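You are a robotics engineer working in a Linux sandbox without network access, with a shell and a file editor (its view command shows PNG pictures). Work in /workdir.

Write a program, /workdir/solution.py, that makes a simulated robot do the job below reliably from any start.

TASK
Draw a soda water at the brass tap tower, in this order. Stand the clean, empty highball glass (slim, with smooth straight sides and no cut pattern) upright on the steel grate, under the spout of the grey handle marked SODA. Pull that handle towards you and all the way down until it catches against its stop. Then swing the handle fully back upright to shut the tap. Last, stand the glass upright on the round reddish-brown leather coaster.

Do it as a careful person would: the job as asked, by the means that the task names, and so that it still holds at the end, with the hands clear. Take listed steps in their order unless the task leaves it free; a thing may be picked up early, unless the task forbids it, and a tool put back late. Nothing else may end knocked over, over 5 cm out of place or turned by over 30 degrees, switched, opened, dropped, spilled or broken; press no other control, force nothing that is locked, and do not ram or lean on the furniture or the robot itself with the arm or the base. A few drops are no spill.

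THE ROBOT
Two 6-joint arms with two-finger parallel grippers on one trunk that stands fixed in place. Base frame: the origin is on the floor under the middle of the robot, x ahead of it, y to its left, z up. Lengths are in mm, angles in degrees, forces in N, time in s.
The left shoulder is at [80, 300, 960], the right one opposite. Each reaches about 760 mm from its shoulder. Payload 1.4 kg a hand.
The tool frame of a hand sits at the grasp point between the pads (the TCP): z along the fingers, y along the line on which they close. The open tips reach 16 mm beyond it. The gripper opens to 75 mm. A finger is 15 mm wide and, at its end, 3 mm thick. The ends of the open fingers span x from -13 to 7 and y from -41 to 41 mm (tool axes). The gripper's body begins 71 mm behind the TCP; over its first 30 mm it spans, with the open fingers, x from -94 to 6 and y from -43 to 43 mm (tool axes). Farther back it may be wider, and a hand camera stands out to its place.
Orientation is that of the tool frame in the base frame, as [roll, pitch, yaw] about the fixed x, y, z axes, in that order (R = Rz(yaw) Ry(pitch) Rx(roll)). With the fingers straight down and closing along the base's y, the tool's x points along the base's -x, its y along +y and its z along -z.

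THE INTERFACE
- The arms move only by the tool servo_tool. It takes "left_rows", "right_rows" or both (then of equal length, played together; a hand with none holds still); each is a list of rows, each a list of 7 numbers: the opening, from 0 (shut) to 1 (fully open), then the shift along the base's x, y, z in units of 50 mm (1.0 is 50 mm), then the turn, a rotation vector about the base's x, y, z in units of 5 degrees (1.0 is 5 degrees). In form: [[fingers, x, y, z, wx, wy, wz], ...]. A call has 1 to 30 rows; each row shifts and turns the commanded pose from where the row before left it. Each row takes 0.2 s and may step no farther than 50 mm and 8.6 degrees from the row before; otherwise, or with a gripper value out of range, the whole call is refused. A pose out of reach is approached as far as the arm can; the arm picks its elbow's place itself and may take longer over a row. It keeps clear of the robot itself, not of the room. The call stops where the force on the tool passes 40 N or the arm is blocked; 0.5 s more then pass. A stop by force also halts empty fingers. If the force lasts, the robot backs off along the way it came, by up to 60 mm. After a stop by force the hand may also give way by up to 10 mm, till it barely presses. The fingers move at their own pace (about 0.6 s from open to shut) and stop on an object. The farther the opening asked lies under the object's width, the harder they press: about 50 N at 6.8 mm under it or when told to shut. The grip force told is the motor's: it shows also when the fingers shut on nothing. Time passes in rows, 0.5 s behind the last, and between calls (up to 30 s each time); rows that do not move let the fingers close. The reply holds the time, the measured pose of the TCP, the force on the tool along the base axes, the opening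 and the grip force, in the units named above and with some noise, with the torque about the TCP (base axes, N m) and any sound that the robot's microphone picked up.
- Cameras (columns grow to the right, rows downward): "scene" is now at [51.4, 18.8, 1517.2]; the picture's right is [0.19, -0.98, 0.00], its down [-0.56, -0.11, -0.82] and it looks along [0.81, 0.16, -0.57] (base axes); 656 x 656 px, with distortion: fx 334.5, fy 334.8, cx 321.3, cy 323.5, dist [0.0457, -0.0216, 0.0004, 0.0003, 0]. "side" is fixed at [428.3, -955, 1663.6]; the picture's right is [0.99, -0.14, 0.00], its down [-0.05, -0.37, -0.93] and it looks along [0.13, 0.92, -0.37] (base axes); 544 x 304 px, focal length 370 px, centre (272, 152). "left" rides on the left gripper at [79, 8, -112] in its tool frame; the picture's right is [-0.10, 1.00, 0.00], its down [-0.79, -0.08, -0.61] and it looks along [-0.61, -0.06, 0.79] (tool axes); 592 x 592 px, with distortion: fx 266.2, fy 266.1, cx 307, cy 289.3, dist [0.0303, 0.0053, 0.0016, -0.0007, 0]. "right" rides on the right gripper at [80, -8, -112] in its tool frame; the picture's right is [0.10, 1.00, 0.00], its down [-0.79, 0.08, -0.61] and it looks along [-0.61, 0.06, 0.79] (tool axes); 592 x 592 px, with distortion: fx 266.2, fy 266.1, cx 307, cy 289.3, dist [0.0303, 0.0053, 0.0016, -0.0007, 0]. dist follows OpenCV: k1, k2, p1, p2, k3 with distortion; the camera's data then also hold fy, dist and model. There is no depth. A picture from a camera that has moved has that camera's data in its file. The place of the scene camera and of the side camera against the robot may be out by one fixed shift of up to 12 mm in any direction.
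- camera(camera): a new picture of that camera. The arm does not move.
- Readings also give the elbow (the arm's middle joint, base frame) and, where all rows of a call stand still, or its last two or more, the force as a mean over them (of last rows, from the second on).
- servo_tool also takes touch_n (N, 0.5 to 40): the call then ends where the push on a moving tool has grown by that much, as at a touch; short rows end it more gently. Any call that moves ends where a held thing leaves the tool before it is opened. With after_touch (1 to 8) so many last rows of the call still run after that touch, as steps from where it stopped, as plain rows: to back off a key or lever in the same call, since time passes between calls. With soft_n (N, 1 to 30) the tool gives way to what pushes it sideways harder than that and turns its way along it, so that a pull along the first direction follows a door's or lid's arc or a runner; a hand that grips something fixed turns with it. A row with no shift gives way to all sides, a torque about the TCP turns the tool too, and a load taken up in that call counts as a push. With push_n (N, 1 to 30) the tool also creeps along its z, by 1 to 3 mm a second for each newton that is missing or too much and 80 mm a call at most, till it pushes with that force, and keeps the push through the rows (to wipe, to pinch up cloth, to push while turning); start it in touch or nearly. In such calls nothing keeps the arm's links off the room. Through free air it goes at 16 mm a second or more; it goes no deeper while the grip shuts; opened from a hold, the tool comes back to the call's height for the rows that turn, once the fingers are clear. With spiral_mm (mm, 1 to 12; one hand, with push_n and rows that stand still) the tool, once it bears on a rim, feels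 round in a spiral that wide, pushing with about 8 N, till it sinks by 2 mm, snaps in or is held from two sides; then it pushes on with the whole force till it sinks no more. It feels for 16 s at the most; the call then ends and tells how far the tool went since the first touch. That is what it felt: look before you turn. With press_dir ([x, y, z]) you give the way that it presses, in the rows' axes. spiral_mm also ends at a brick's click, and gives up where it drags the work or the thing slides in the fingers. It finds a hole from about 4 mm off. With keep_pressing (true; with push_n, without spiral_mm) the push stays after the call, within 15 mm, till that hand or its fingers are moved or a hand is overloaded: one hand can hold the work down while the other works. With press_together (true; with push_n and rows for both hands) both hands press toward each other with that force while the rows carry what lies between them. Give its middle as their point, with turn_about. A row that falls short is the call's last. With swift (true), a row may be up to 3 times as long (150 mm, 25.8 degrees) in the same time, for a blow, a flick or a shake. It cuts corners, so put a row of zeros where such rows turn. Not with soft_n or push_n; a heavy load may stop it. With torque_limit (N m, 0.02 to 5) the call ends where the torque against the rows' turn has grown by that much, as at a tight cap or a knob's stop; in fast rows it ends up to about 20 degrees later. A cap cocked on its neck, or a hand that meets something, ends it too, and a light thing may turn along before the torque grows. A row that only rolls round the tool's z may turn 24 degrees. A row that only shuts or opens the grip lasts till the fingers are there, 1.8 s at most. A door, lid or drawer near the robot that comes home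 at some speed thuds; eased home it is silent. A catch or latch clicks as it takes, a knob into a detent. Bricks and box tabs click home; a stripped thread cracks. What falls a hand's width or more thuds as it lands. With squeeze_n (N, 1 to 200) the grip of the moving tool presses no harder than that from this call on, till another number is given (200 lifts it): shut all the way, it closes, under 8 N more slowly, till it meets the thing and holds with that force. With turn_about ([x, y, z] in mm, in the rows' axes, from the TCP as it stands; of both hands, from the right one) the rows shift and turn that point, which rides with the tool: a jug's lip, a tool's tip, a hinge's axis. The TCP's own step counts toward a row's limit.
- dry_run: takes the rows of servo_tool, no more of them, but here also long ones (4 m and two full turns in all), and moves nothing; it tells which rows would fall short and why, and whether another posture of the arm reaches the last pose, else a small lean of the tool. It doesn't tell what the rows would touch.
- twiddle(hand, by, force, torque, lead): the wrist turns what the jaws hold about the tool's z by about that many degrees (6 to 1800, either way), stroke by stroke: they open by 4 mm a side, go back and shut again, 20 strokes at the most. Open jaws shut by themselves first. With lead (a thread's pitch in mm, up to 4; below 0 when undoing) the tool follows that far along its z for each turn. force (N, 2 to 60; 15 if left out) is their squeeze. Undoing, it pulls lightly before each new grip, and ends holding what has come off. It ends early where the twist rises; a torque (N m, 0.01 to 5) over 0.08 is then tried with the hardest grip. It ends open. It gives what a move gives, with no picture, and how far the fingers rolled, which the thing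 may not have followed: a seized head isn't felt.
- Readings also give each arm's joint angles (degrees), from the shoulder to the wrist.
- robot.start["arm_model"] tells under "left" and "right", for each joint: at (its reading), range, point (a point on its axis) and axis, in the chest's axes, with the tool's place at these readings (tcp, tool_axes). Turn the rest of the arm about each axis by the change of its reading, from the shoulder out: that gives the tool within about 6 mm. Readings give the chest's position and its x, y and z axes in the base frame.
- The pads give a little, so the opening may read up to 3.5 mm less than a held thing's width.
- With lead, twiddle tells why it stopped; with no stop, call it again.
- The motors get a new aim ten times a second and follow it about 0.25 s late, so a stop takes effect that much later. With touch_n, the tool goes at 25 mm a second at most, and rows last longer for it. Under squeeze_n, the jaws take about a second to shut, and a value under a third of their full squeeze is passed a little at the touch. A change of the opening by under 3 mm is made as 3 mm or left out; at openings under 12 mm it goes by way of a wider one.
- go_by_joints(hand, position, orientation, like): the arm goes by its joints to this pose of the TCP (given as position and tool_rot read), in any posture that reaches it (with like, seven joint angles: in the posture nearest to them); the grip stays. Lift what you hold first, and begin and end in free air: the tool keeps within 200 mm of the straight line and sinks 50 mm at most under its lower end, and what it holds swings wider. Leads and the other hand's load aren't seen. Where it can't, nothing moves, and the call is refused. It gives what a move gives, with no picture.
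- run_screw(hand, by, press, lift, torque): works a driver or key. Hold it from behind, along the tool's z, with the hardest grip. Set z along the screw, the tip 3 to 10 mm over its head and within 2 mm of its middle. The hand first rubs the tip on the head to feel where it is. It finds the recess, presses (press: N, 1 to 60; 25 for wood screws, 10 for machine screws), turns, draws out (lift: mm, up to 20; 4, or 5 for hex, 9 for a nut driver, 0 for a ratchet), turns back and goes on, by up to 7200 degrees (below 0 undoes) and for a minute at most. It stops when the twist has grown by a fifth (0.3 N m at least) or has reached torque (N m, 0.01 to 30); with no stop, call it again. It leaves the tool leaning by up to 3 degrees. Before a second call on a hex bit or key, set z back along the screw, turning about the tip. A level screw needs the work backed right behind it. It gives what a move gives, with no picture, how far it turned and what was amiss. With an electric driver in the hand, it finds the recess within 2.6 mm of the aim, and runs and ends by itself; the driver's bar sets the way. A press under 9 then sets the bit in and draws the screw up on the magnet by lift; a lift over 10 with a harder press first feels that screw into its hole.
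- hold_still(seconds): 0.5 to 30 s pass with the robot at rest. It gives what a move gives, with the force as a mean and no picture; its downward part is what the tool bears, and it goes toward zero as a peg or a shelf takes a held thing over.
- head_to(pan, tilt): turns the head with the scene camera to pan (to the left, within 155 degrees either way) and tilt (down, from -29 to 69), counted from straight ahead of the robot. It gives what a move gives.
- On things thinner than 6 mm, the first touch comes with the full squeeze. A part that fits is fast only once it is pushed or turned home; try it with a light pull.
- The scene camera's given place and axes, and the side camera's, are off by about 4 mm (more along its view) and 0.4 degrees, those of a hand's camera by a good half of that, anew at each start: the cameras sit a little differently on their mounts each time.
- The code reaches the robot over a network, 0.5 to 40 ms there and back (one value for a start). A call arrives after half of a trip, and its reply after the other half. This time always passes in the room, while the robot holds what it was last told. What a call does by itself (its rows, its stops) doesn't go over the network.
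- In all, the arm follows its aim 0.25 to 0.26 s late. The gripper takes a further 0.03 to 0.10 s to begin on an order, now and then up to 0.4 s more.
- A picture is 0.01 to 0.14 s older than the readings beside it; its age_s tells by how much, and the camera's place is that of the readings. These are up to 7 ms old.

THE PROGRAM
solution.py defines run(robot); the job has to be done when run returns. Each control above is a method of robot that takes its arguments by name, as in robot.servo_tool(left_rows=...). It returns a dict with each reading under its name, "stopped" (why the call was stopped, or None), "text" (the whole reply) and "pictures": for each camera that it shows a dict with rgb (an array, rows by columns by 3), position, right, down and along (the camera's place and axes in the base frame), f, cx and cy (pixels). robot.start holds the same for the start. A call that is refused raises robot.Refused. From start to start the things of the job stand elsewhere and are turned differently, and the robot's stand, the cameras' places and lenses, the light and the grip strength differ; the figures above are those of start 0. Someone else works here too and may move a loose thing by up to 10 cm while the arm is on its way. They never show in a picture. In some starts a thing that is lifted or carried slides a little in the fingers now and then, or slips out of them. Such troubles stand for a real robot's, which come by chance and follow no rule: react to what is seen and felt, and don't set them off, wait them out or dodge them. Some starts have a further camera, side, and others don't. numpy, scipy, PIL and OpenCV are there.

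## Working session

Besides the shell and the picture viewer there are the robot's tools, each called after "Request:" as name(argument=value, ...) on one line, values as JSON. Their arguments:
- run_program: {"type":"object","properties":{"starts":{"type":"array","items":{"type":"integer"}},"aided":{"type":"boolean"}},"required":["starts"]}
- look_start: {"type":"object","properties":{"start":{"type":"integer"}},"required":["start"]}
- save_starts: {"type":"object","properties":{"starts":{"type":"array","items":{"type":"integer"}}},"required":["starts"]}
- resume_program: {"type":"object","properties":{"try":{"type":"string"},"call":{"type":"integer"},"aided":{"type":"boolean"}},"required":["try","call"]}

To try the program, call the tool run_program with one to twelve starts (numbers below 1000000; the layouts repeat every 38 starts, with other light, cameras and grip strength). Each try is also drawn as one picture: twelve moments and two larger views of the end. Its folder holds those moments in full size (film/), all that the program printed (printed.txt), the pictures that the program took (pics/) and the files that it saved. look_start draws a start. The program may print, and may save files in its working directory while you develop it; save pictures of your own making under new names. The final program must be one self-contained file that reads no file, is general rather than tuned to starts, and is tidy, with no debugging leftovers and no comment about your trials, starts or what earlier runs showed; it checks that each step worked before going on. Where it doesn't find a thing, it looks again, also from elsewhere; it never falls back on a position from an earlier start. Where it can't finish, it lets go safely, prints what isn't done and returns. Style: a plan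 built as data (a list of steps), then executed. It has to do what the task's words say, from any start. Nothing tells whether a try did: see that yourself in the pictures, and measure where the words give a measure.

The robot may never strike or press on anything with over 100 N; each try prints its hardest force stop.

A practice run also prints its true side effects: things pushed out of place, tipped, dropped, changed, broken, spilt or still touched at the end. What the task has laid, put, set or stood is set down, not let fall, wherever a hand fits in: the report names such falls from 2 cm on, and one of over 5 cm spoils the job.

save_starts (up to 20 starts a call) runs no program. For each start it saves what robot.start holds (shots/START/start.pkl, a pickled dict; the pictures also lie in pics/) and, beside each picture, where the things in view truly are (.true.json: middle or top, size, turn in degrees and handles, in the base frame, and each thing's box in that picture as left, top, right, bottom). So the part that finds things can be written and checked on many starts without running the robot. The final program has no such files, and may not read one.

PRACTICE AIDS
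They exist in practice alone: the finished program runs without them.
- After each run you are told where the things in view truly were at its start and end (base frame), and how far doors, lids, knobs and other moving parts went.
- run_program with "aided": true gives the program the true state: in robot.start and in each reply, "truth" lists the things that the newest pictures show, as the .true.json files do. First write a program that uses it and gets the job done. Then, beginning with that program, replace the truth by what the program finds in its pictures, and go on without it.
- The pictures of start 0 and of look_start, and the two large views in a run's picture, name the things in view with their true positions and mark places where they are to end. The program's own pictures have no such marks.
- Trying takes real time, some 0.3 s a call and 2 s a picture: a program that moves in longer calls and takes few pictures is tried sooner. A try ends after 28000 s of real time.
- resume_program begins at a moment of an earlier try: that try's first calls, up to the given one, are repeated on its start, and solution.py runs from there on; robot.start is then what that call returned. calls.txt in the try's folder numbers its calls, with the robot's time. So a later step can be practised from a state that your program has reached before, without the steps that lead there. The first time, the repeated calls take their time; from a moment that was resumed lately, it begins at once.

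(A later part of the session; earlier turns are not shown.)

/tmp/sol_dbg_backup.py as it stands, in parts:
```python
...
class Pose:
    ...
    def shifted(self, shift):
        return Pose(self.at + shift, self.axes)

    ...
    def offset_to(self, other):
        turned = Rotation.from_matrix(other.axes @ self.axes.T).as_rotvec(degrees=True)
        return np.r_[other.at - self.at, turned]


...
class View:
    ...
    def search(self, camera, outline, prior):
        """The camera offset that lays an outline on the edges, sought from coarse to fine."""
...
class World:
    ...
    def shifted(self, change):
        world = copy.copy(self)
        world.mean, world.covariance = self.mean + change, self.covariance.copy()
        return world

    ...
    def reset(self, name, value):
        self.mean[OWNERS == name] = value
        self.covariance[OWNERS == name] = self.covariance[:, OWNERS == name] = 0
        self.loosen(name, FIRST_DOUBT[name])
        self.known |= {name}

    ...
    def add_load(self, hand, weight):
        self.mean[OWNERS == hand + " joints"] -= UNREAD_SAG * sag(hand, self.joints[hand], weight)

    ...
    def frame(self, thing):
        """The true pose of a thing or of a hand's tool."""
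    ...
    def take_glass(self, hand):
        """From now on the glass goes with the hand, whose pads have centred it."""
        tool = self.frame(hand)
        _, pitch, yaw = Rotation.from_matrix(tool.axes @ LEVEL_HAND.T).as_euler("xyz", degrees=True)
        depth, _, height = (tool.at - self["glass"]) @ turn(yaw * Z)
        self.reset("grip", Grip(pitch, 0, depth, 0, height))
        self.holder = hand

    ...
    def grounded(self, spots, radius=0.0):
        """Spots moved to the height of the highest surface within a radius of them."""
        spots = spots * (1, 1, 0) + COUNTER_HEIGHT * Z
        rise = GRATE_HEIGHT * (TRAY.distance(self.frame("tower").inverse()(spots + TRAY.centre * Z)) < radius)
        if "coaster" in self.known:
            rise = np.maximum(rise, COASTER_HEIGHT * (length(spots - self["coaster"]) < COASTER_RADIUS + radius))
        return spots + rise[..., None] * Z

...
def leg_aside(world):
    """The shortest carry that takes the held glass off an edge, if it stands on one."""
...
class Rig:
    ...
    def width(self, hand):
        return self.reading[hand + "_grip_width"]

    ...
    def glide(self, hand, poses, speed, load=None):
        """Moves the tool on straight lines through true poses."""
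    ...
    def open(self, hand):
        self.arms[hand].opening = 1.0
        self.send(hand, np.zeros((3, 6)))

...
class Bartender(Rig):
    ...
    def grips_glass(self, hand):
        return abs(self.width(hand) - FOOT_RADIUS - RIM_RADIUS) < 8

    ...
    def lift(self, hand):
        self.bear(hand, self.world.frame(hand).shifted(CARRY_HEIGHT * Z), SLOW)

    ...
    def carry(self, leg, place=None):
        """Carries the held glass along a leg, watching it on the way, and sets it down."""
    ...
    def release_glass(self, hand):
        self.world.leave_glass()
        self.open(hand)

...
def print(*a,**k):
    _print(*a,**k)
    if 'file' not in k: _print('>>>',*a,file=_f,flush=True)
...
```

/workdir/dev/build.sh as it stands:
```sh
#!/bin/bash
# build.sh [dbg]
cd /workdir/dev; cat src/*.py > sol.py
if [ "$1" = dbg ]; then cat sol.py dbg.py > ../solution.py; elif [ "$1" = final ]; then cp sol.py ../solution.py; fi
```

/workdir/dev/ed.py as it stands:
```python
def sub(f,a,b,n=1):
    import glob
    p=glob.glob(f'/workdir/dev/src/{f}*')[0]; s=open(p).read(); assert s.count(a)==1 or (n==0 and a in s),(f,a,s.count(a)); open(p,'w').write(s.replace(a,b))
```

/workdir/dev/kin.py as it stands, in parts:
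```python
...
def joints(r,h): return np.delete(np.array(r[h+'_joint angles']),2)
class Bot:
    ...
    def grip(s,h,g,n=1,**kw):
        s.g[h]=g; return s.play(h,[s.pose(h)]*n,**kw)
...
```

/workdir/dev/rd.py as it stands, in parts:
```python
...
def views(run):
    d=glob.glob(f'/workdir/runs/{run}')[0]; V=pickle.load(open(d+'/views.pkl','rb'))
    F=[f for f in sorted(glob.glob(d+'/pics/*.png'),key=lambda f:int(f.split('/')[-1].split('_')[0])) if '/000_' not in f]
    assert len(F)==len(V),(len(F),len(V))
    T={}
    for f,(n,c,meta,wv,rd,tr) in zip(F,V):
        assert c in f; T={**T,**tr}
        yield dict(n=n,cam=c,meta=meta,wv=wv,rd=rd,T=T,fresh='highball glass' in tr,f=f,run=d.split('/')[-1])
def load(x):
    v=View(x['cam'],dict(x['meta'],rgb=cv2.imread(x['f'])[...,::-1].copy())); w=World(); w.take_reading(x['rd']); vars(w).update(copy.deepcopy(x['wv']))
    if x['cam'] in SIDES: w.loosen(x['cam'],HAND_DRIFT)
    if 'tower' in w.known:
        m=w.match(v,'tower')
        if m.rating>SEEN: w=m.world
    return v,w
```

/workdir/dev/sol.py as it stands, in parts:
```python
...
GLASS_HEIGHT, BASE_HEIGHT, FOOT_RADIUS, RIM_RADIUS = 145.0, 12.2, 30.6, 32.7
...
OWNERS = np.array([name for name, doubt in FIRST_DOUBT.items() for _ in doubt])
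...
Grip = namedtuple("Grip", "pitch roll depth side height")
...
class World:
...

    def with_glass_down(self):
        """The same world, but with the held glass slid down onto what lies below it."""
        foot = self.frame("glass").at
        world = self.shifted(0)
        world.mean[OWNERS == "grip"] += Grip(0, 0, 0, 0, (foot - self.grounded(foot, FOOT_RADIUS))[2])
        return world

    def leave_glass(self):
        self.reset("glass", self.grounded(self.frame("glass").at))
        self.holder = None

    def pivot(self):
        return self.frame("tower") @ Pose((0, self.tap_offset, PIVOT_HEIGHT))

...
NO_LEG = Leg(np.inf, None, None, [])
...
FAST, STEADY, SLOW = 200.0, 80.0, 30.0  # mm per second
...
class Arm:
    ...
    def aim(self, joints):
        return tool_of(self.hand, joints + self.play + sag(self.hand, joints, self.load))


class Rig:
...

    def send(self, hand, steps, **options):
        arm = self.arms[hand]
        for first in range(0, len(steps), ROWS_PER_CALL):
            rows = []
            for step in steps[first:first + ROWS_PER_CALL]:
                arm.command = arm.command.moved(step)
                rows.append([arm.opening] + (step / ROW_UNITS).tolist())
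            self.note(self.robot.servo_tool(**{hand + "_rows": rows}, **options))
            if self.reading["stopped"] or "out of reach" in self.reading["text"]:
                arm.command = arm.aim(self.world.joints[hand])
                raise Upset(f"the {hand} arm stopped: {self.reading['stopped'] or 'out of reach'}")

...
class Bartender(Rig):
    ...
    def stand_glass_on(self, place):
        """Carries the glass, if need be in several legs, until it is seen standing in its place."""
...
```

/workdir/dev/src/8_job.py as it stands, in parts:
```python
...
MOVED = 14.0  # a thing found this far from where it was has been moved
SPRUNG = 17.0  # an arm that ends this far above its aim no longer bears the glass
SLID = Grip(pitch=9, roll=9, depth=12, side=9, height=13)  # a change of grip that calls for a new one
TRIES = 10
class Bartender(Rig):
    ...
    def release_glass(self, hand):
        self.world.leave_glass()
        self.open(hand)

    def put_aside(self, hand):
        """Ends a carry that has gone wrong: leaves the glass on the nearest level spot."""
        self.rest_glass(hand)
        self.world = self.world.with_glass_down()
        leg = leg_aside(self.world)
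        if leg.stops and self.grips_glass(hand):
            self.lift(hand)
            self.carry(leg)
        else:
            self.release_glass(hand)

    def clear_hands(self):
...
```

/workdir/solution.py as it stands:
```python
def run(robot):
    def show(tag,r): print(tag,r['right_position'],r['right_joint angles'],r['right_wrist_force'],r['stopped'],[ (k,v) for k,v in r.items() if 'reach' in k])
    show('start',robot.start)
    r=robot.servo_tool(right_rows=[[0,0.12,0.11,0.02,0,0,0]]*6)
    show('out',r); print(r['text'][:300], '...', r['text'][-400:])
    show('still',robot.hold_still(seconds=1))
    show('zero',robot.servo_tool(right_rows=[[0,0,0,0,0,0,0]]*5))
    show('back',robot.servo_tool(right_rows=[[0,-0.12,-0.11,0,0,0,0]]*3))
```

Request:
resume_program(try="015_start116", call=110, aided=true)

```text
start 116: the program ran to its end; ended at 159 s after 4 calls; force stops 0; side effects: tap high is still touched; picture: runs/017_start116/film.png
truly, at the start (base frame, mm): highball glass middle [511.0, -19.0, 1023.0], turned 174.0 degrees; soda tap stand top [560.0, 170.0, 962.0], turned -90.0 degrees; soda tap middle [630.0, 170.0, 1324.0], turned to 0.0 degrees (shut 0.0, open 40.0); coaster middle [592.0, -142.0, 952.0], turned 147.0 degrees; glass washer power switch middle [395.0, -500.0, 854.0], turned to 36.0 degrees (shut 0.0, open 36.0); napkin bundle middle [568.0, -587.0, 1040.0], turned 70.0 degrees; soda bottle middle [220.0, 620.0, 900.0], turned 90.0 degrees; water glass middle [600.0, -599.0, 1003.0], turned 90.0 degrees; rinser star middle [510.0, 630.0, 975.0], slid to -0.0 (shut 0.0, open 8.0); whisky bottle middle [540.0, -754.0, 1077.0], turned 78.0 degrees; tonic tap middle [630.0, 300.0, 1324.0], turned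 to 0.0 degrees (shut 0.0, open 40.0); glass washer wash key middle [404.0, -830.0, 855.0], slid to -0.0 (shut 0.0, open 3.0)
truly, at the end (base frame, mm): highball glass middle [552.0, 164.0, 1035.0], turned -162.0 degrees; soda tap stand top [560.0, 170.0, 962.0], turned -90.0 degrees; soda tap middle [630.0, 170.0, 1324.0], turned to 0.0 degrees (shut 0.0, open 40.0); coaster middle [592.0, -142.0, 952.0], turned 147.0 degrees; tonic tap middle [630.0, 300.0, 1324.0], turned to 0.0 degrees (shut 0.0, open 40.0); pale ale tap middle [630.0, 430.0, 1324.0], turned to 0.0 degrees (shut 0.0, open 40.0); rinser star middle [510.0, 630.0, 975.0], slid to -0.0 (shut 0.0, open 8.0); soda bottle middle [220.0, 620.0, 900.0], turned 90.0 degrees
truly, parts that move: soda tap turns from 0 (shut) to 40 (open) degrees: 0 at the start, 0 to 40 on the way, 0 at the end; glass washer power switch turns from 0 (shut) to 36 (open) degrees: 36 at the start, 36 to 36 on the way, 36 at the end; rinser star slides from 0 (shut) to 8 (open) mm: -0 at the start, -0 to -0 on the way, -0 at the end; tonic tap turns from 0 (shut) to 40 (open) degrees: 0 at the start, 0 to 0 on the way, 0 at the end; glass washer wash key slides from 0 (shut) to 3 (open) mm: -0 at the start, -0 to -0 on the way, -0 at the end; pale ale tap turns from 0 (shut) to 40 (open) degrees: 0 at the start, 0 to 0 on the way, 0 at the end
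start [574.1, 175.8, 1087.2] [42.8, 53.4, 0.0, 35.4, 13.8, 89.7, -1.9] [-9.9, -8.9, -8.8] None []
out [580.6, 181.8, 1092.5] [42.9, 61.2, 0.0, 19.6, 21.3, 89.7, -1.9] [1.7, 1.5, -3.1] None [('right hand out of reach, approached as far as the arm can', 'row 2 (row 2: the arm is stretched; short by 6.0 mm and 0.0 degrees)')]
time_s: 154.8
left_position: [307.8, 300.3, 1172.7]
left_tool_rot: [-179.9, 59.6, 164.9]
left_wrist_force: [-0.5, -2.4, -3.3]
left_torque: [0.02, -0.03, 0.02]
left_grip_width: 75.1
left_finger_force: 0.0
left_joint angles: [-13.8, -33.4, 0.0, 99.1, 58.1, 65.3, -15.6]
left_elbow: [-62.0, 269.9, 1180. ... , 61.2, 0.0, 19.6, 21.3, 89.7, -1.9]
right_elbow: [243.9, -128.9, 1087.1]
right hand out of reach, approached as far as the arm can: row 2 (row 2: the arm is stretched; short by 6.0 mm and 0.0 degrees)
right joints allow a turn about the tool's z of: [120.0, -110.0]
chest position: [0.1, 0.1, 960.2]
chest axes: [[1.0, 0.0, -0.0001], [0.0, 1.0, 0.0], [0.0001, 0.0, 1.0]]
head pan, tilt: [10.0, 38.0]
still [580.6, 181.9, 1092.2] [42.9, 61.2, 0.0, 19.6, 21.3, 89.8, -1.9] [-1.7, -0.2, -3.0] None []
zero [580.6, 181.9, 1092.2] [42.9, 61.2, 0.0, 19.6, 21.3, 89.8, -1.9] [-0.5, 1.1, -3.2] None []
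back [566.2, 168.3, 1073.9] [42.8, 48.0, 0.0, 47.7, 7.7, 89.8, -1.9] [8.9, 9.0, -1.7] None []
```

```bash
cd /workdir; for r in runs/01[345]_*; do if grep -q "Trying again" $r/log.txt; then echo "=== $r"; grep -v "  try \|tower 0\|FIND" $r/log.txt | grep -B4 -A5 "Trying again" | cut -c1-150; fi; done | head -230
```

```text
=== runs/013_start101
#30 PIC left |G [522.0, 233.0] z969.0 t3
     glass 0.29 s0.7 mid [532.4 233.6] z 978.2 t 1.0 grip [14.7 -0.6 10.1 -0.8 81.2]
#31 42.0 l n3 at [ 539.  257. 1059.] err [-0.2  1.   0. ] 0.3 q3 122 F[ 4. -2. -0.] w60.1 glass [528.8 257.5 977.9] W2.6
#32 43.5 l n2 at [ 537.  276. 1075.] err [ 2.3 -1.7 16.6] 2.9 q3 123 F[ 2.  0. -0.] w61.1 glass [531.3 276.1 993.4] W1.2
>>> Trying again: the glass has slipped.
== put_aside left
#34 PIC left |G [517.0, 275.0] z962.0 t1
     glass 0.27 s0.6 mid [522.7 274.9] z 966.7 t 3.5 grip [  8.6   0.4  11.7  -1.6 110.4]
== set_down left
#35 47.6 l relax at [ 537.6  274.2 1075.6] F[-4.  0. -2.] w61.1 glass [519.7 272.6 966. ] W0.0
--
#52 75.5 l n1 at [ 530.  274. 1043.] err [0.7 0.2 0. ] 0.4 q3 119 F[-5.  1. -1.] w75.0
#53 77.1 l close at [ 532.   273.4 1046.9] F[-3.  0. -0.] w61.1
#54 78.4 l n4 at [ 532.  275. 1058.] err [ 0.6  1.1 -5.3] 0.7 q3 116 F[-2.  0. -6.] w61.1 glass [523.  273.9 973.5] W1.4
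== carry grate [515.1 320.7 962. ] 3 1.62
>>> Trying again: the glass has slipped.
== put_aside left
#56 PIC left |G [518.0, 276.0] z970.0 t1
     glass 0.29 s0.7 mid [520.3 274.1] z 971.9 t 1.0 grip [19.4  0.2 10.5 -0.3 85.3]
== set_down left
#57 82.5 l relax at [ 527.2  275.7 1047.8] F[-3.  0. -1.] w61.1 glass [512.4 274.6 963.1] W1.4
--
#141 PIC scene
#142 209.8 l n2 at [ 528.  325. 1062.] err [-0.7  0.7  2.5] 0.4 q3 120 F[ 2.  1. -4.] w60.8 glass [519.3 324.2 980.3] W4.9
#143 210.9 l n3 at [ 526.  302. 1058.] err [-0.5 -0.8 -0.5] 0.1 q3 121 F[ 5.  0. -5.] w60.8 glass [516.6 301.3 977.1] W4.9
#144 212.6 l n3 at [ 527.  282. 1083.] err [ 1.8  0.8 24.4] 4.6 q3 121 F[0. 2. 0.] w62.3 glass [ 524.4  280.9 1001. ] W2.0
>>> Trying again: the glass has slipped.
== put_aside left
#146 PIC left |G [519.0, 283.0] z962.0 t0
     glass 0.32 s0.7 mid [516.9 282.6] z 963.7 t 2.3 grip [ 10.9  -1.5   8.4  -0.1 121.2]
== set_down left
#147 216.7 l relax at [ 527.   282.1 1084.1] F[-2.  1.  0.] w62.3 glass [513.6 283.  963.3] W0.1
=== runs/014_start102
     glass 0.30 s0.6 mid [570.  121.4] z 966.1 t 1.0 grip [  7.   -0.7   9.4   0.8 118.9]
#103 PIC scene
#104 149.1 r n2 at [ 577.  128. 1097.] err [-0.3  0.6 -0.5] 0.2 q3 59 F[-4. -2. -6.] w64.0 glass [570.2 122.1 977.6]
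#105 150.2 r n3 at [ 595.  109. 1108.] err [-0.7 -2.5 11.1] 0.8 q3 57 F[-6. -4. -6.] w64.0 glass [589.2 103.7 989.2]
>>> Trying again: the glass has slipped.
== put_aside right
== rest_glass right
#106 152.8 r relax at [ 593.3  106.  1082.2] F[-5. -3. -5.] w64.0 glass [580.7  94.9 963.9]
#107 155.3 r relax at [ 592.3  107.3 1080.8] F[-7. -5. -3.] w64.0 glass [579.9  96.1 962.6]
#108 156.6 r open at [ 592.8  106.3 1082. ] F[-0.  1.  0.] w75.0
=== runs/014_start103
#27 39.8 r n3 at [ 557.  -60. 1054.] err [ 3.1 -0.5  5.5] 1.0 q3 99 F[-4. -2. -3.] w63.1 glass [552.7 -61.7 971.1]
#28 PIC right |G [554.0, -60.0] z950.0 t2
     glass 0.14 s0.7 mid [552.1 -63. ] z 965.9 t 0.4 grip [18.1  1.4  5.6 -0.1 90.1]
     glass 0.37 s0.6 mid [549. -64.] z 954.0 t 2.8 grip [ 15.8   0.9   7.4  -0.2 102.5]
>>> Trying again: the glass has slid in the fingers.
== put_aside right
== rest_glass right
#29 42.9 r relax at [ 558.5  -61.7 1057.6] F[-2. -1. -2.] w63.1 glass [547.5 -66.1 955.6]
#30 44.2 r open at [ 558.6  -61.8 1057.6] F[-2. -1. -2.] w75.0
#31 47.4 r n13 at [ 442. -113. 1080.] err [1.  3.4 2. ] 0.3 q3 122 F[5. 2. 2.] w75.0
=== runs/014_start105
     glass 0.28 s0.7 mid [631.2  30.5] z 964.3 t 1.6 grip [15.7  1.1  7.6  0.  93.3]
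#29 41.5 r n2 at [ 637.   36. 1057.] err [  1.8   1.1 -14.2] 1.0 q3 54 F[12.  6. -1.] w61.1 glass [629.8  30.9 964.3]
#30 42.6 r n3 at [ 625.   53. 1074.] err [ 0.2 -2.8  1.8] 0.4 q3 53 F[ 0. -0. -5.] w61.1 glass [618.6  49.4 980.5]
#31 43.8 r n3 at [ 611.   78. 1082.] err [-3.9  2.4 11.5] 0.9 q3 51 F[-14. -10.  -8.] w61.1 glass [605.6  74.3 989.1]
>>> Trying again: the glass has slipped.
== put_aside right
== rest_glass right
#32 46.3 r relax at [ 608.4   75.  1065.9] F[ 2.  1. -1.] w61.1 glass [599.6  68.5 972.9]
#33 48.8 r relax at [ 609.    74.9 1057.6] F[-5. -4. -2.] w61.1 glass [599.4  67.4 964.7]
#34 51.3 r relax at [ 609.4   75.1 1057.9] F[-2. -1. -0.] w61.1 glass [600.1  67.9 965. ]
=== runs/014_start106
#30 43.1 r n3 at [ 594.    1. 1069.] err [ 2.6 -4.   7.3] 1.4 q3 77 F[ 2. -0.  0.] w61.9 glass [588.7  -3.3 984.2]
#31 PIC right |G [585.0, -9.0] z950.0 t1
     glass 0.15 s0.7 mid [585.9  -4.6] z 990.0 t 0.7 grip [19.1  0.1  9.9 -0.2 79.6]
     glass 0.36 s0.6 mid [584.  -7.] z 951.1 t 0.8 grip [ 18.8   0.1  12.5   0.3 118.6]
>>> Trying again: the glass has slid in the fingers.
== put_aside right
== rest_glass right
#32 46.3 r relax at [ 596.1   -0.8 1072.2] F[-4. -3.  0.] w61.9 glass [586.1  -8.1 953.6]
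#33 48.0 r open at [ 596.1   -0.8 1072.2] F[ 0.  0. -0.] w75.0
#34 51.2 r n13 at [ 483.  -59. 1091.] err [ 1.4  2.8 -1. ] 0.2 q3 108 F[4. 1. 1.] w75.0
--
== carry grate [509.7 122.6 962. ] 43 1.5
#53 PIC right |G [586.0, -9.0] z950.0 t0
     glass 0.23 s0.6 mid [583.8 -11.2] z 980.8 t 1.4 grip [20.  -0.6 12.6  0.1 72.9]
     glass 0.34 s0.6 mid [584.6 -10.6] z 953.5 t 2.6 grip [ 16.3   0.9  10.4  -0.3 101. ]
>>> Trying again: the glass has slid in the fingers.
== put_aside right
== rest_glass right
#54 83.1 r relax at [ 594.9   -3.6 1055.6] F[0. 1. 1.] w61.2 glass [583.2 -11.4 955. ]
#55 84.5 r open at [ 594.9   -3.6 1055.6] F[-0.  1.  1.] w75.0
#56 87.7 r n13 at [ 484.  -68. 1074.] err [ 2.6  0.  -0.7] 0.4 q3 112 F[4. 2. 1.] w75.0
--
== carry grate [509.7 122.6 962. ] 43 1.5
#73 PIC right |G [585.0, -6.0] z950.0 t1
     glass 0.33 s0.6 mid [584.9  -7.6] z 955.9 t 3.6 grip [15.3  0.8  8.3 -0.2 97.1]
     glass 0.35 s0.6 mid [584.8  -7.6] z 954.3 t 2.8 grip [16.1  0.8  8.7 -0.2 98.6]
>>> Trying again: the glass has slid in the fingers.
== put_aside right
== rest_glass right
#74 119.2 r relax at [ 593.3   -2.4 1054. ] F[3. 3. 1.] w61.4 glass [582.2  -9.3 955.9]
#75 120.5 r open at [ 593.4   -2.4 1053.9] F[-4. -2. -1.] w75.0
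#76 123.7 r n13 at [ 485.  -67. 1074.] err [4.2 0.7 0.1] 0.6 q3 112 F[4. 3. 2.] w75.0
=== runs/015_start105
#27 38.4 r n2 at [ 638.   36. 1074.] err [2.6 1.4 2.9] 1.2 q3 51 F[10.  6.  1.] w62.3 glass [633.6  33.3 980.5]
#28 PIC right |G [637.0, 32.0] z951.0 t1
     glass 0.10 s0.8 mid [632.5  32.7] z 982.5 t 1.3 grip [14.5  0.6  6.5 -0.  91.2]
     glass 0.35 s0.6 mid [633.1  33.2] z 952.4 t 0.8 grip [ 15.1   0.5   5.6   0.  121.2]
>>> Trying again: the glass has slid in the fingers.
== put_aside right
== rest_glass right
#29 41.5 r relax at [ 638.1   35.8 1073.8] F[0. 1. 0.] w62.3 glass [631.6  32.4 952.7]
#30 44.0 r relax at [ 638.3   35.9 1073.7] F[3. 2. 4.] w62.3 glass [632.   32.7 952.6]
#31 46.1 r open at [ 637.8   36.7 1074.1] F[-1.  0.  1.] w75.0
=== runs/015_start115
#134 PIC right |G [668.0, -43.0] z976.0 t1
     glass 0.28 s0.5 mid [663.1 -48.4] z 971.9 t 0.3 grip [ 12.6  -0.2   8.2   0.3 105.2]
     glass 0.28 s0.5 mid [663.1 -48.5] z 967.8 t 2.2 grip [ 14.7  -0.1   9.7   0.2 109. ]
#135 172.8 r n3 at [ 678.  -65. 1096.] err [-3.5  0.1 17.2] 2.3 q3 55 F[-8. -3. -7.] w63.6 glass [672.7 -66.4 987.1]
>>> Trying again: the glass has slipped.
== put_aside right
== rest_glass right
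#136 175.3 r relax at [ 671.7  -65.1 1061.2] F[-12.  -5.  -8.] w63.6 glass [655.8 -70.7 953.1]
#137 177.8 r relax at [ 672.   -65.6 1059.9] F[-3. -2. -1.] w63.6 glass [655.5 -71.5 951.9]
#138 179.2 r n4 at [ 671.  -65. 1069.] err [-0.3  0.6 -1.7] 0.4 q3 50 F[-5. -1. -5.] w63.6 glass [652.1 -71.7 963. ]
--
#141 PIC right |G [664.0, -67.0] z969.0 t2
     glass 0.28 s0.5 mid [658.8 -71. ] z 966.0 t 0.6 grip [ 12.8  -0.3   8.6   0.2 105.7]
     glass 0.28 s0.5 mid [659.1 -70.9] z 962.6 t 1.5 grip [ 14.8  -0.2   9.6   0.2 108.9]
#142 182.3 r n2 at [ 677.  -85. 1097.] err [-2.9 -1.8 17.5] 2.0 q3 58 F[-14.  -4.  -9.] w63.6 glass [671.4 -86.8 987.6]
>>> Trying again: the glass has slipped.
== put_aside right
== rest_glass right
#143 184.9 r relax at [ 670.8  -86.3 1062.6] F[-9. -2. -6.] w63.1 glass [654.9 -91.8 954.6]
#144 187.4 r relax at [ 671.   -86.2 1060.6] F[2. 1. 1.] w63.1 glass [654.3 -92.  952.8]
#145 189.9 r relax at [ 671.5  -86.5 1060.2] F[-2. -1. -0.] w63.1 glass [654.  -92.2 952.4]
=== runs/015_start116
     glass 0.23 s0.6 mid [572.6  55.6] z 982.4 t 2.3 grip [ 12.   -0.1   8.8   1.  104.3]
     glass 0.15 s0.5 mid [575.4  57.2] z 960.4 t 0.9 grip [ 15.1   0.2   7.6   1.1 125.8]
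#123 PIC scene
   !! stopped in row 3 (right hand): the held thing left the tool; the commanded pose is now the measured one {}
>>> Trying again: the right arm stopped: stopped in row 3 (right hand): the held thing left the tool; the commanded pose is now the measured one.
== put_aside right
== rest_glass right
#125 170.9 r relax at [ 588.    38.9 1104.7] F[-3. -2. -2.] w0.0 glass [ 585.8   37.1 1000.1]
#126 173.5 r relax at [ 597.2   44.3 1101.5] F[-7. -5.  2.] w0.0 glass [594.2  42.4 996.9]
#127 176.0 r relax at [ 607.3   50.7 1101.6] F[-6. -4.  1.] w0.0 glass [604.4  48.6 997. ]
=== runs/015_start117
#33 43.8 l n3 at [ 518.   15. 1068.] err [ 0.8 -3.   8.5] 2.0 q3 99 F[ 1. -1.  0.] w61.6 glass [511.9  18.3 985.4]
#34 PIC left |G [505.0, 12.0] z950.0 t1
     glass 0.15 s0.7 mid [510.6  20.3] z 981.2 t 0.3 grip [17.8 -0.7 10.6  0.2 87.6]
     glass 0.33 s0.6 mid [510.6  20. ] z 951.2 t 1.1 grip [ 16.5  -0.6   9.5   0.3 117.8]
>>> Trying again: the glass has slid in the fingers.
== put_aside left
== rest_glass left
#35 47.0 l relax at [ 519.7   13.2 1071.2] F[-5.  3.  0.] w61.6 glass [510.1  18.4 953.5]
#36 48.1 l open at [ 519.5   13.3 1070.4] F[-1.  1. -1.] w74.9
#37 51.3 l n13 at [ 412.   82. 1091.] err [ 3.2 -0.   1. ] 0.5 q3 123 F[ 3. -2.  2.] w74.9
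=== runs/015_start118
#24 36.5 l n1 at [ 721.   33. 1059.] err [ 1.1 -0.  -6.6] 0.6 q3 38 F[ 8. -5.  1.] w75.0
#25 37.3 l n1 at [ 719.   30. 1066.] err [-0.8 -2.2 -0.8] 0.5 q3 38 F[14. -8.  2.] w75.0
#26 39.0 l close at [ 719.6   29.3 1064.1] F[ 5. -2.  0.] w63.6
#27 40.5 l n5 at [ 717.   31. 1099.] err [-2.8  1.6 22.5] 1.8 q3 30 F[ 0.  0. -2.] w63.6 glass [712.2  30.1 984.5]
>>> Trying again: the glass has slipped.
== put_aside left
== rest_glass left
#28 43.2 l relax at [ 714.8   32.9 1079.9] F[-11.   5.  -6.] w63.6 glass [703.3  35.5 966.3]
#29 45.7 l relax at [ 711.4   35.1 1066.7] F[-7.  4. -4.] w63.6 glass [694.7  40.1 953.8]
#30 48.3 l relax at [ 712.1   36.1 1065.6] F[ 7. -4.  2.] w63.4 glass [695.7  40.9 952.7]
```

```bash
cd /workdir; for r in runs/01[2345]_*; do echo -n "$(basename $r): "; sed '/ close /q' $r/log.txt | grep -o '|G \[[^]]*\]' | tr '\n' ' '; grep -o '|C \[[^]]*\]' $r/log.txt | uniq | tr '\n' ' '; echo; done | cut -c1-200; cat dev/sm.py; cat dev/ed.py
```

```text
012_start43: |G [674.0, 69.0] |C [684.0, -118.0] 
012_start47: |G [486.0, -63.0] |C [645.0, -78.0] |C [647.0, -77.0] 
012_start49: |G [496.0, -52.0] |C [618.0, -24.0] |C [625.0, -20.0] 
012_start51: |G [633.0, 1.0] |C [737.0, -22.0] 
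012_start52: |G [510.0, -86.0] |C [770.0, -61.0] 
012_start58: |G [436.0, -115.0] |C [712.0, -148.0] 
012_start63: |G [532.0, 193.0] |C [597.0, -14.0] 
012_start64: |G [470.0, -101.0] |C [715.0, -10.0] 
012_start73: |G [643.0, 142.0] |C [540.0, -86.0] 
012_start75: |G [493.0, -74.0] |C [736.0, -44.0] 
013_start100: |G [456.0, 40.0] |C [666.0, -182.0] 
013_start101: |G [532.0, 193.0] |C [597.0, -14.0] 
013_start47: |G [486.0, -63.0] |C [645.0, -78.0] 
013_start49: |G [496.0, -52.0] |C [618.0, -24.0] 
013_start73: |G [643.0, 142.0] |C [540.0, -86.0] 
013_start87: |G [496.0, -52.0] |C [618.0, -24.0] 
014_start101: |G [532.0, 193.0] |C [597.0, -14.0] 
014_start102: |G [470.0, -101.0] |C [715.0, -10.0] 
014_start103: |G [564.0, -103.0] |C [551.0, -237.0] 
014_start104: |G [463.0, -62.0] |C [729.0, 37.0] 
014_start105: |G [633.0, 30.0] |C [650.0, -165.0] 
014_start106: |G [611.0, -43.0] |C [638.0, -183.0] 
014_start107: |G [672.0, -79.0] |C [541.0, -178.0] 
014_start108: |G [463.0, -123.0] |C [698.0, -111.0] 
014_start109: |G [485.0, -146.0] |C [675.0, -150.0] 
014_start87: |G [496.0, -52.0] |C [618.0, -24.0] 
015_start105: |G [633.0, 30.0] |C [650.0, -165.0] 
015_start110: |G [713.0, 76.0] |C [686.0, -55.0] 
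015_start111: |G [643.0, 142.0] |C [540.0, -86.0] 
015_start112: |G [444.0, -9.0] |C [710.0, -78.0] 
015_start113: |G [493.0, -74.0] |C [736.0, -44.0] 
015_start114: |G [694.0, 139.0] |C [708.0, -89.0] 
015_start115: |G [523.0, -56.0] |C [696.0, -107.0] 
015_start116: |G [511.0, -19.0] |C [592.0, -142.0] 
015_start117: |G [480.0, -50.0] |C [670.0, -205.0] 
015_start118: |G [718.0, 35.0] |C [668.0, -223.0] 
"""short summary of runs"""
import sys,glob,re,numpy as np
for d in sorted(glob.glob('/workdir/runs/'+sys.argv[1])):
    L=open(d+'/log.txt').read().split('\n')
    g=[float(l.split()[1]) for l in L if l.startswith('     glass') and 'mid' not in l]; h=[float(l.split()[1]) for l in L if l.startswith('     glass') and 'mid' in l]; h=[max(h[i:i+2]) for i in range(0,len(h),2)]
    F=lambda t:[float(l.split()[2]) for l in L if l.startswith('     FIND '+t)]
    hd=[float(l.split()[1]) for l in L if l.startswith('     handle') and 's0.0' not in l]
    f=max(np.linalg.norm([float(x) for x in m.split()]) for l in L for m in re.findall(r' F\[([^\]]*)\]',l))
    print(d.split('/')[-1],'picks',sum(l.startswith('== pick') for l in L),'tower',F('tower'),'glass',F('glass'),'stand',min(g+[9]),'held',min(h+[9]),'handle',min(hd+[9]),'F',round(f),[l.strip() for l in L if '!!' in l][:4])
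def sub(f,a,b,n=1):
    import glob
    p=glob.glob(f'/workdir/dev/src/{f}*')[0]; s=open(p).read(); assert s.count(a)==1 or (n==0 and a in s),(f,a,s.count(a)); open(p,'w').write(s.replace(a,b))
```

```bash
cd /workdir; cat > /tmp/lv.py <<'EOF'
import glob,re,numpy as np
np.set_printoptions(precision=1,suppress=True)
num=lambda s:np.array([float(x) for x in s.replace(',',' ').split()])
R=[]
for d in sorted(glob.glob('runs/01[45]_*')):
    L=[l for l in open(d+'/log.txt') if '  try ' not in l]
    for i,l in enumerate(L):
        if 'grip [' in l: grip=num(re.search(r'grip \[([^\]]*)\]',l)[1])
        if l.startswith('== carry'): yaw=float(l.split(']')[1].split()[0]); pl=l.split()[2]
        if ' open at' in l and 'relax' in L[i-1] and 'glass [' in L[i-1] and 'PIC' in L[i+2] and L[i+3].startswith('     glass'):
            h=num(re.search(r'at \[([^\]]*)\]',L[i-1])[1]); f=num(re.search(r'glass \[([^\]]*)\]',L[i-1])[1])
            u=np.array([np.cos(np.radians(yaw)),np.sin(np.radians(yaw))]); v=np.array([-u[1],u[0]])
            gp=h[:2]-grip[2]*u-grip[3]*v
            seen=num(re.search(r'\[([^\]]*)\]',L[i+3])[1])[:2]
            R.append([(f[:2]-seen)@u,(f[:2]-seen)@v,(gp-seen)@u,(gp-seen)@v])
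R=np.array(R); print(len(R)); print(R.mean(0),R.std(0),np.abs(R).max(0))
EOF
python /tmp/lv.py
```

```text
40
[ 0.4 -0.3 -0.2 -0.2] [2.  1.1 2.5 1.2] [5.3 2.7 6.7 2.9]
```

```bash
cd /workdir/dev; cat > /tmp/e.py <<'EOF'
import sys; sys.path.insert(0,'/workdir/dev')
from ed import sub
sub('5','''        """The same world, but with the held glass slid down onto what lies below it."""
        foot = self.frame("glass").at
        world = self.shifted(0)
        world.mean[OWNERS == "grip"] += Grip(0, 0, 0, 0, (foot - self.grounded(foot, FOOT_RADIUS))[2])
        return world

    def leave_glass(self):
        self.reset("glass", self.grounded(self.frame("glass").at))
        self.holder = None
''','''        """The same world, but with the held glass slid down to stand on what lies below it."""
        world = self.shifted(0)
        world.leave_glass()
        world.take_glass(self.holder)
        return world
''')
sub('5','''    def with_glass_down(self):''','''    def leave_glass(self):
        between_pads = self.frame("glass")(Grip(*self["grip"]).height * Z)
        self.reset("glass", self.grounded(between_pads, FOOT_RADIUS - 5))
        self.holder = None

    def with_glass_down(self):''')
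sub('7','''            if self.reading["stopped"] or "out of reach" in self.reading["text"]:
''','''            if self.reading["stopped"]:  # the robot then takes the measured pose as its command
                self.drop_lead(hand)
            if self.reading["stopped"] or "out of reach" in self.reading["text"]:
''')
sub('7','''        arm = self.arms[hand]
        self.world.add_load(hand, -arm.load)
        arm.play, arm.load = np.zeros(6), 0.0
        self.send(hand, [arm.command.offset_to(self.world.read_tools[hand]) / rows] * rows)
''','''        self.drop_lead(hand)
        self.send(hand, [self.arms[hand].command.offset_to(self.world.read_tools[hand]) / rows] * rows)
''')
sub('7','''    def send(self, hand, steps, **options):''','''    def drop_lead(self, hand):
        arm = self.arms[hand]
        self.world.add_load(hand, -arm.load)
        arm.play, arm.load = np.zeros(6), 0.0

    def send(self, hand, steps, **options):''')
sub('8','SPRUNG = 17.0','SPRUNG = 30.0')
sub('8','''        self.world = self.world.with_glass_down()
        leg = leg_aside(self.world)
        if leg.stops and self.grips_glass(hand):
            self.lift(hand)
            self.carry(leg)
        else:
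            self.release_glass(hand)
''','''        self.world = self.world.with_glass_down()
        leg = leg_aside(self.world) if self.grips_glass(hand) else NO_LEG
        if leg.stops:
            self.lift(hand)
            self.carry(leg)
        else:
            self.release_glass(hand)
''')
sub('8','''        self.world.leave_glass()
        self.open(hand)
''','''        """Opens the hand. Fingers that have lost the glass first rise clear of its rim."""
        self.world.leave_glass()
        tool = self.world.frame(hand)
        rise = self.world["glass"][2] + GLASS_HEIGHT + OVER_RIM - tool.at[2]
        if self.width(hand) < FOOT_RADIUS and rise > 0:
            self.glide(hand, [tool.shifted(rise * Z)], SLOW)
        self.open(hand)
''')
sub('8','SLID = Grip','OVER_RIM = 35.0\nSLID = Grip')
EOF
python /tmp/e.py && ./build.sh dbg
```

```text
(no output)
```

Request:
run_program(starts=[116], aided=true)

```text
start 116: the program ran to its end; ended at 212 s after 160 calls; force stops 0; side effects: none; picture: runs/018_start116/film.png
truly, at the start (base frame, mm): highball glass middle [511.0, -19.0, 1023.0], turned 174.0 degrees; soda tap stand top [560.0, 170.0, 962.0], turned -90.0 degrees; soda tap middle [630.0, 170.0, 1324.0], turned to 0.0 degrees (shut 0.0, open 40.0); coaster middle [592.0, -142.0, 952.0], turned 147.0 degrees; glass washer power switch middle [395.0, -500.0, 854.0], turned to 36.0 degrees (shut 0.0, open 36.0); napkin bundle middle [568.0, -587.0, 1040.0], turned 70.0 degrees; soda bottle middle [220.0, 620.0, 900.0], turned 90.0 degrees; water glass middle [600.0, -599.0, 1003.0], turned 90.0 degrees; rinser star middle [510.0, 630.0, 975.0], slid to -0.0 (shut 0.0, open 8.0); whisky bottle middle [540.0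, -754.0, 1077.0], turned 78.0 degrees; tonic tap middle [630.0, 300.0, 1324.0], turned to 0.0 degrees (shut 0.0, open 40.0); glass washer wash key middle [404.0, -830.0, 855.0], slid to -0.0 (shut 0.0, open 3.0)
truly, at the end (base frame, mm): highball glass middle [594.0, -139.0, 1026.0], turned 165.0 degrees; soda tap stand top [560.0, 170.0, 962.0], turned -90.0 degrees; soda tap middle [630.0, 170.0, 1324.0], turned to -0.0 degrees (shut 0.0, open 40.0); coaster middle [592.0, -142.0, 952.0], turned 147.0 degrees; tonic tap middle [630.0, 300.0, 1324.0], turned to 0.0 degrees (shut 0.0, open 40.0); pale ale tap middle [630.0, 430.0, 1324.0], turned to 0.0 degrees (shut 0.0, open 40.0); glass washer power switch middle [395.0, -500.0, 854.0], turned to 36.0 degrees (shut 0.0, open 36.0); napkin bundle middle [568.0, -587.0, 1040.0], turned 70.0 degrees; used shot glass middle [684.0, -344.0, 980.0], turned 127.0 degrees; rinser star middle [510.0, 630.0, 975.0], slid to -0.0 (shut 0.0, open 8.0); soda bottle middle [220.0, 620.0, 900.0], turned 90.0 degrees
truly, parts that move: soda tap turns from 0 (shut) to 40 (open) degrees: 0 at the start, 0 to 40 on the way, -0 at the end; glass washer power switch turns from 0 (shut) to 36 (open) degrees: 36 at the start, 36 to 36 on the way, 36 at the end; rinser star slides from 0 (shut) to 8 (open) mm: -0 at the start, -0 to -0 on the way, -0 at the end; tonic tap turns from 0 (shut) to 40 (open) degrees: 0 at the start, 0 to 0 on the way, 0 at the end; glass washer wash key slides from 0 (shut) to 3 (open) mm: -0 at the start, -0 to -0 on the way, -0 at the end; pale ale tap turns from 0 (shut) to 40 (open) degrees: 0 at the start, 0 to 0 on the way, 0 at the end
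The soda water stands on the coaster.
```

```bash
cd /workdir; grep -v "  try \|tower 0" runs/018_start116/log.txt | sed -n '/== carry coaster/,$p' | cut -c1-170 | head -60
```

```text
== carry coaster [ 596.3 -142.8  954.2] 16 1.9
#111 PIC right |G [562.0, 170.0] z977.0 t1
     glass 0.27 s0.7 mid [563.1 169. ] z 977.2 t 1.1 grip [12.  -0.2  8.5  0.4 97.5]
     glass 0.19 s0.6 mid [562.9 168.7] z 969.0 t 1.2 grip [ 14.2  -0.6   9.9   0.6 105.4]
#112 PIC scene
     FIND coaster 0.18 [ 596.2 -142.6  950.2]
#113 155.0 r n1 at [ 572.  176. 1075.] err [ 0.8  1.3 -0.8] 0.5 q3 43 F[13. 14.  0.] w62.3 glass [565.9 171.  977. ]
#114 PIC right |G [564.0, 173.0] z975.0 t1
     glass 0.25 s0.7 mid [565.8 170.6] z 976.7 t 0.5 grip [11.9 -0.2  8.4  0.6 98.2]
     glass 0.21 s0.6 mid [565.2 169.9] z 969.9 t 2.3 grip [ 13.7  -0.6  10.4   0.8 104.9]
#115 156.7 r n3 at [ 574.  150. 1074.] err [ 0.1 -0.5 -2.9] 0.6 q3 53 F[ 9.  8. -2.] w62.3 glass [567.7 143.4 975.7]
#116 PIC right |G [566.0, 147.0] z975.0 t1
     glass 0.28 s0.7 mid [567.3 144.2] z 975.7 t 0.5 grip [11.9 -0.2  8.3  0.7 97.9]
     glass 0.15 s0.5 mid [568.5 145. ] z 962.0 t 1.2 grip [ 13.4  -0.1   7.8   0.6 111.5]
#117 158.5 r n3 at [ 577.  127. 1077.] err [1.  0.6 0.9] 0.3 q3 59 F[10.  9. -1.] w62.3 glass [570.4 121.4 978.9]
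#118 PIC right |G [570.0, 123.0] z978.0 t0
     glass 0.29 s0.7 mid [570.9 121. ] z 979.3 t 0.3 grip [11.8 -0.1  8.3  0.8 97.8]
     glass 0.17 s0.5 mid [571.7 121.7] z 963.7 t 1.0 grip [ 13.   -0.1   8.1   0.7 113.2]
#119 PIC scene
     FIND coaster 0.11 [ 596.2 -142.7  950.2]
#120 162.5 r n3 at [ 579.  100. 1077.] err [-0.1 -1.6  1. ] 0.2 q3 66 F[ 8.  7. -2.] w62.3 glass [572.4  94.3 979. ]
#121 PIC right |G [571.0, 98.0] z978.0 t0
     glass 0.28 s0.7 mid [571.9  94.6] z 979.4 t 0.7 grip [11.3 -0.2  8.7  0.7 97.6]
     glass 0.16 s0.5 mid [572.1  95.3] z 963.4 t 0.3 grip [ 12.1  -0.5   8.6   0.4 113.5]
#122 164.3 r n3 at [ 581.   80. 1076.] err [-0.7  1.2  0.6] 0.2 q3 72 F[ 8.  6. -2.] w62.3 glass [574.4  74.5 978.6]
#123 PIC right |G [574.0, 77.0] z977.0 t1
     glass 0.26 s0.7 mid [574.8  74.5] z 978.6 t 0.6 grip [11.7 -0.3  8.8  0.7 97.4]
     glass 0.15 s0.5 mid [575.4  75.1] z 963.6 t 1.1 grip [ 12.2  -0.5   8.4   0.6 112.4]
#124 166.1 r n3 at [ 585.   54. 1078.] err [ 0.6 -0.1  2.4] 0.4 q3 76 F[10.  8. -2.] w62.3 glass [578.1  49.4 980.2]
#125 PIC right |G [577.0, 51.0] z979.0 t1
     glass 0.28 s0.7 mid [578.8  48.5] z 979.7 t 0.3 grip [11.7 -0.3  8.9  0.8 97.8]
     glass 0.16 s0.5 mid [579.9  49.5] z 951.6 t 1.0 grip [ 12.3  -0.5   8.2   0.5 125.8]
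#126 PIC scene
     FIND coaster 0.11 [ 596.2 -142.8  950.2]
#127 170.2 r n3 at [ 588.   29. 1072.] err [ 1.2 -1.  -3. ] 0.4 q3 81 F[ 5.  4. -4.] w61.5 glass [580.   23.2 974.7]
#128 PIC right |G [578.0, 26.0] z974.0 t1
     glass 0.25 s0.7 mid [579.6  22.4] z 975.5 t 0.5 grip [12.6 -0.2 10.4  0.9 97.4]
     glass 0.17 s0.5 mid [580.6  22.9] z 956.9 t 0.7 grip [ 12.8  -0.2   9.7   0.7 116.1]
#129 172.0 r n3 at [ 589.    6. 1064.] err [-1.5 -0.7  0.3] 0.4 q3 86 F[ 7.  4. -5.] w61.5 glass [580.4   1.4 966.6]
#130 PIC right |G [579.0, 4.0] z965.0 t1
     glass 0.28 s0.7 mid [581.2   0.5] z 966.1 t 0.3 grip [12.2 -0.3  9.7  0.9 97.4]
     glass 0.27 s0.6 mid [580.   0.] z 959.0 t 2.5 grip [ 14.9  -0.8  12.4   0.8 104.2]
#131 173.8 r n3 at [ 593.  -18. 1064.] err [ 0.4 -0.5 -0.2] 0.3 q3 89 F[ 7.  6. -2.] w61.5 glass [584.8 -23.3 966.2]
#132 PIC right |G [583.0, -19.0] z965.0 t1
     glass 0.28 s0.7 mid [584.6 -23.5] z 966.6 t 0.3 grip [12.3 -0.2  9.9  0.8 97.3]
     glass 0.17 s0.5 mid [585.2 -23. ] z 951.8 t 0.8 grip [ 12.9  -0.3   9.7   0.5 112. ]
#133 PIC scene
     FIND coaster 0.11 [ 596.3 -142.8  950.2]
#134 177.7 r n3 at [ 595.  -40. 1069.] err [0.  1.3 1.9] 0.4 q3 90 F[ 7.  5. -4.] w61.5 glass [586.9 -45.3 971.8]
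#135 PIC right |G [585.0, -41.0] z970.0 t1
     glass 0.31 s0.7 mid [586.4 -46. ] z 972.5 t 0.4 grip [12.3 -0.2 10.2  0.8 97.2]
     glass 0.18 s0.5 mid [587.1 -45.4] z 953.6 t 1.1 grip [ 13.1  -0.3  10.    0.5 116. ]
#136 179.5 r n3 at [ 600.  -68. 1064.] err [ 1.4 -1.1 -2.5] 0.5 q3 93 F[ 6.  3. -3.] w61.5 glass [590.  -73.1 967. ]
#137 PIC right |G [589.0, -68.0] z966.0 t0
     glass 0.30 s0.7 mid [590.1 -73. ] z 966.1 t 0.2 grip [12.6 -0.3 10.1  0.8 98.7]
     glass 0.29 s0.6 mid [589.6 -73. ] z 963.3 t 0.7 grip [ 13.5  -0.3  11.    0.5 101.6]
#138 181.3 r n3 at [ 600.  -90. 1070.] err [-0.6  0.4  2. ] 0.4 q3 94 F[ 5.  2. -3.] w61.5 glass [591.3 -93.8 971.3]
#139 PIC right |G [590.0, -90.0] z971.0 t1
     glass 0.26 s0.7 mid [591.  -94.4] z 973.2 t 0.3 grip [12.5 -0.2 10.   0.9 97.2]
     glass 0.17 s0.5 mid [591.8 -94.1] z 956.6 t 0.3 grip [ 12.5  -0.1   9.2   0.6 113.9]
```

```bash
cd /workdir; cat > dev/mkres.py <<'EOF'
"""mkres.py RUN VIEWNO HAND WEIGHT PLACE -> solution.py that resumes with the saved belief after a stop"""
import sys,pickle,numpy as np
run,n,hand,w,place=sys.argv[1:6]
V=[v for v in pickle.load(open(f'/workdir/runs/{run}/views.pkl','rb')) if v[0]==int(n)][0]; W=V[3]
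src=open('/workdir/dev/sol.py').read()+open('/workdir/dev/dbg.py').read()
src+=f'''
def _run(robot):
    b=Bartender(robot); w=b.world
    w.mean=np.array({W['mean'].tolist()}); w.covariance=np.array({W['covariance'].tolist()}); w.known={W['known']!r}; w.tap_offset={W['tap_offset']}; w.holder={W['holder']!r}
    a=b.arms["{hand}"]; a.opening=0.0; a.load=b.glass_weight={w}
    b.drop_lead("{hand}"); a.command=a.aim(w.joints["{hand}"])
    b.stand_glass_on("{place}"); print("done")
'''
open('/workdir/solution.py','w').write(src)
EOF
python dev/mkres.py 015_start116 123 right 4.6 coaster
```

```text
(no output)
```

Request:
resume_program(try="015_start116", call=124, aided=true)

```text
start 116: the program ran to its end; ended at 257 s after 62 calls; force stops 0; side effects: none; picture: runs/019_start116/film.png
truly, at the start (base frame, mm): highball glass middle [511.0, -19.0, 1023.0], turned 174.0 degrees; soda tap stand top [560.0, 170.0, 962.0], turned -90.0 degrees; soda tap middle [630.0, 170.0, 1324.0], turned to 0.0 degrees (shut 0.0, open 40.0); coaster middle [592.0, -142.0, 952.0], turned 147.0 degrees; glass washer power switch middle [395.0, -500.0, 854.0], turned to 36.0 degrees (shut 0.0, open 36.0); napkin bundle middle [568.0, -587.0, 1040.0], turned 70.0 degrees; soda bottle middle [220.0, 620.0, 900.0], turned 90.0 degrees; water glass middle [600.0, -599.0, 1003.0], turned 90.0 degrees; rinser star middle [510.0, 630.0, 975.0], slid to -0.0 (shut 0.0, open 8.0); whisky bottle middle [540.0, -754.0, 1077.0], turned 78.0 degrees; tonic tap middle [630.0, 300.0, 1324.0], turned to 0.0 degrees (shut 0.0, open 40.0); glass washer wash key middle [404.0, -830.0, 855.0], slid to -0.0 (shut 0.0, open 3.0)
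truly, at the end (base frame, mm): highball glass middle [597.0, -140.0, 1026.0], turned 177.0 degrees; soda tap stand top [560.0, 170.0, 962.0], turned -90.0 degrees; soda tap middle [630.0, 170.0, 1324.0], turned to 0.0 degrees (shut 0.0, open 40.0); coaster middle [592.0, -142.0, 952.0], turned 147.0 degrees; tonic tap middle [630.0, 300.0, 1324.0], turned to 0.0 degrees (shut 0.0, open 40.0); pale ale tap middle [630.0, 430.0, 1324.0], turned to 0.0 degrees (shut 0.0, open 40.0); glass washer power switch middle [395.0, -500.0, 854.0], turned to 36.0 degrees (shut 0.0, open 36.0); napkin bundle middle [568.0, -587.0, 1040.0], turned 70.0 degrees; used shot glass middle [684.0, -344.0, 980.0], turned 127.0 degrees; rinser star middle [510.0, 630.0, 975.0], slid to -0.0 (shut 0.0, open 8.0); soda bottle middle [220.0, 620.0, 900.0], turned 90.0 degrees
truly, parts that move: soda tap turns from 0 (shut) to 40 (open) degrees: 0 at the start, 0 to 0 on the way, 0 at the end; glass washer power switch turns from 0 (shut) to 36 (open) degrees: 36 at the start, 36 to 36 on the way, 36 at the end; rinser star slides from 0 (shut) to 8 (open) mm: -0 at the start, -0 to -0 on the way, -0 at the end; tonic tap turns from 0 (shut) to 40 (open) degrees: 0 at the start, 0 to 0 on the way, 0 at the end; glass washer wash key slides from 0 (shut) to 3 (open) mm: -0 at the start, -0 to -0 on the way, -0 at the end; pale ale tap turns from 0 (shut) to 40 (open) degrees: 0 at the start, 0 to 0 on the way, 0 at the end
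done
```

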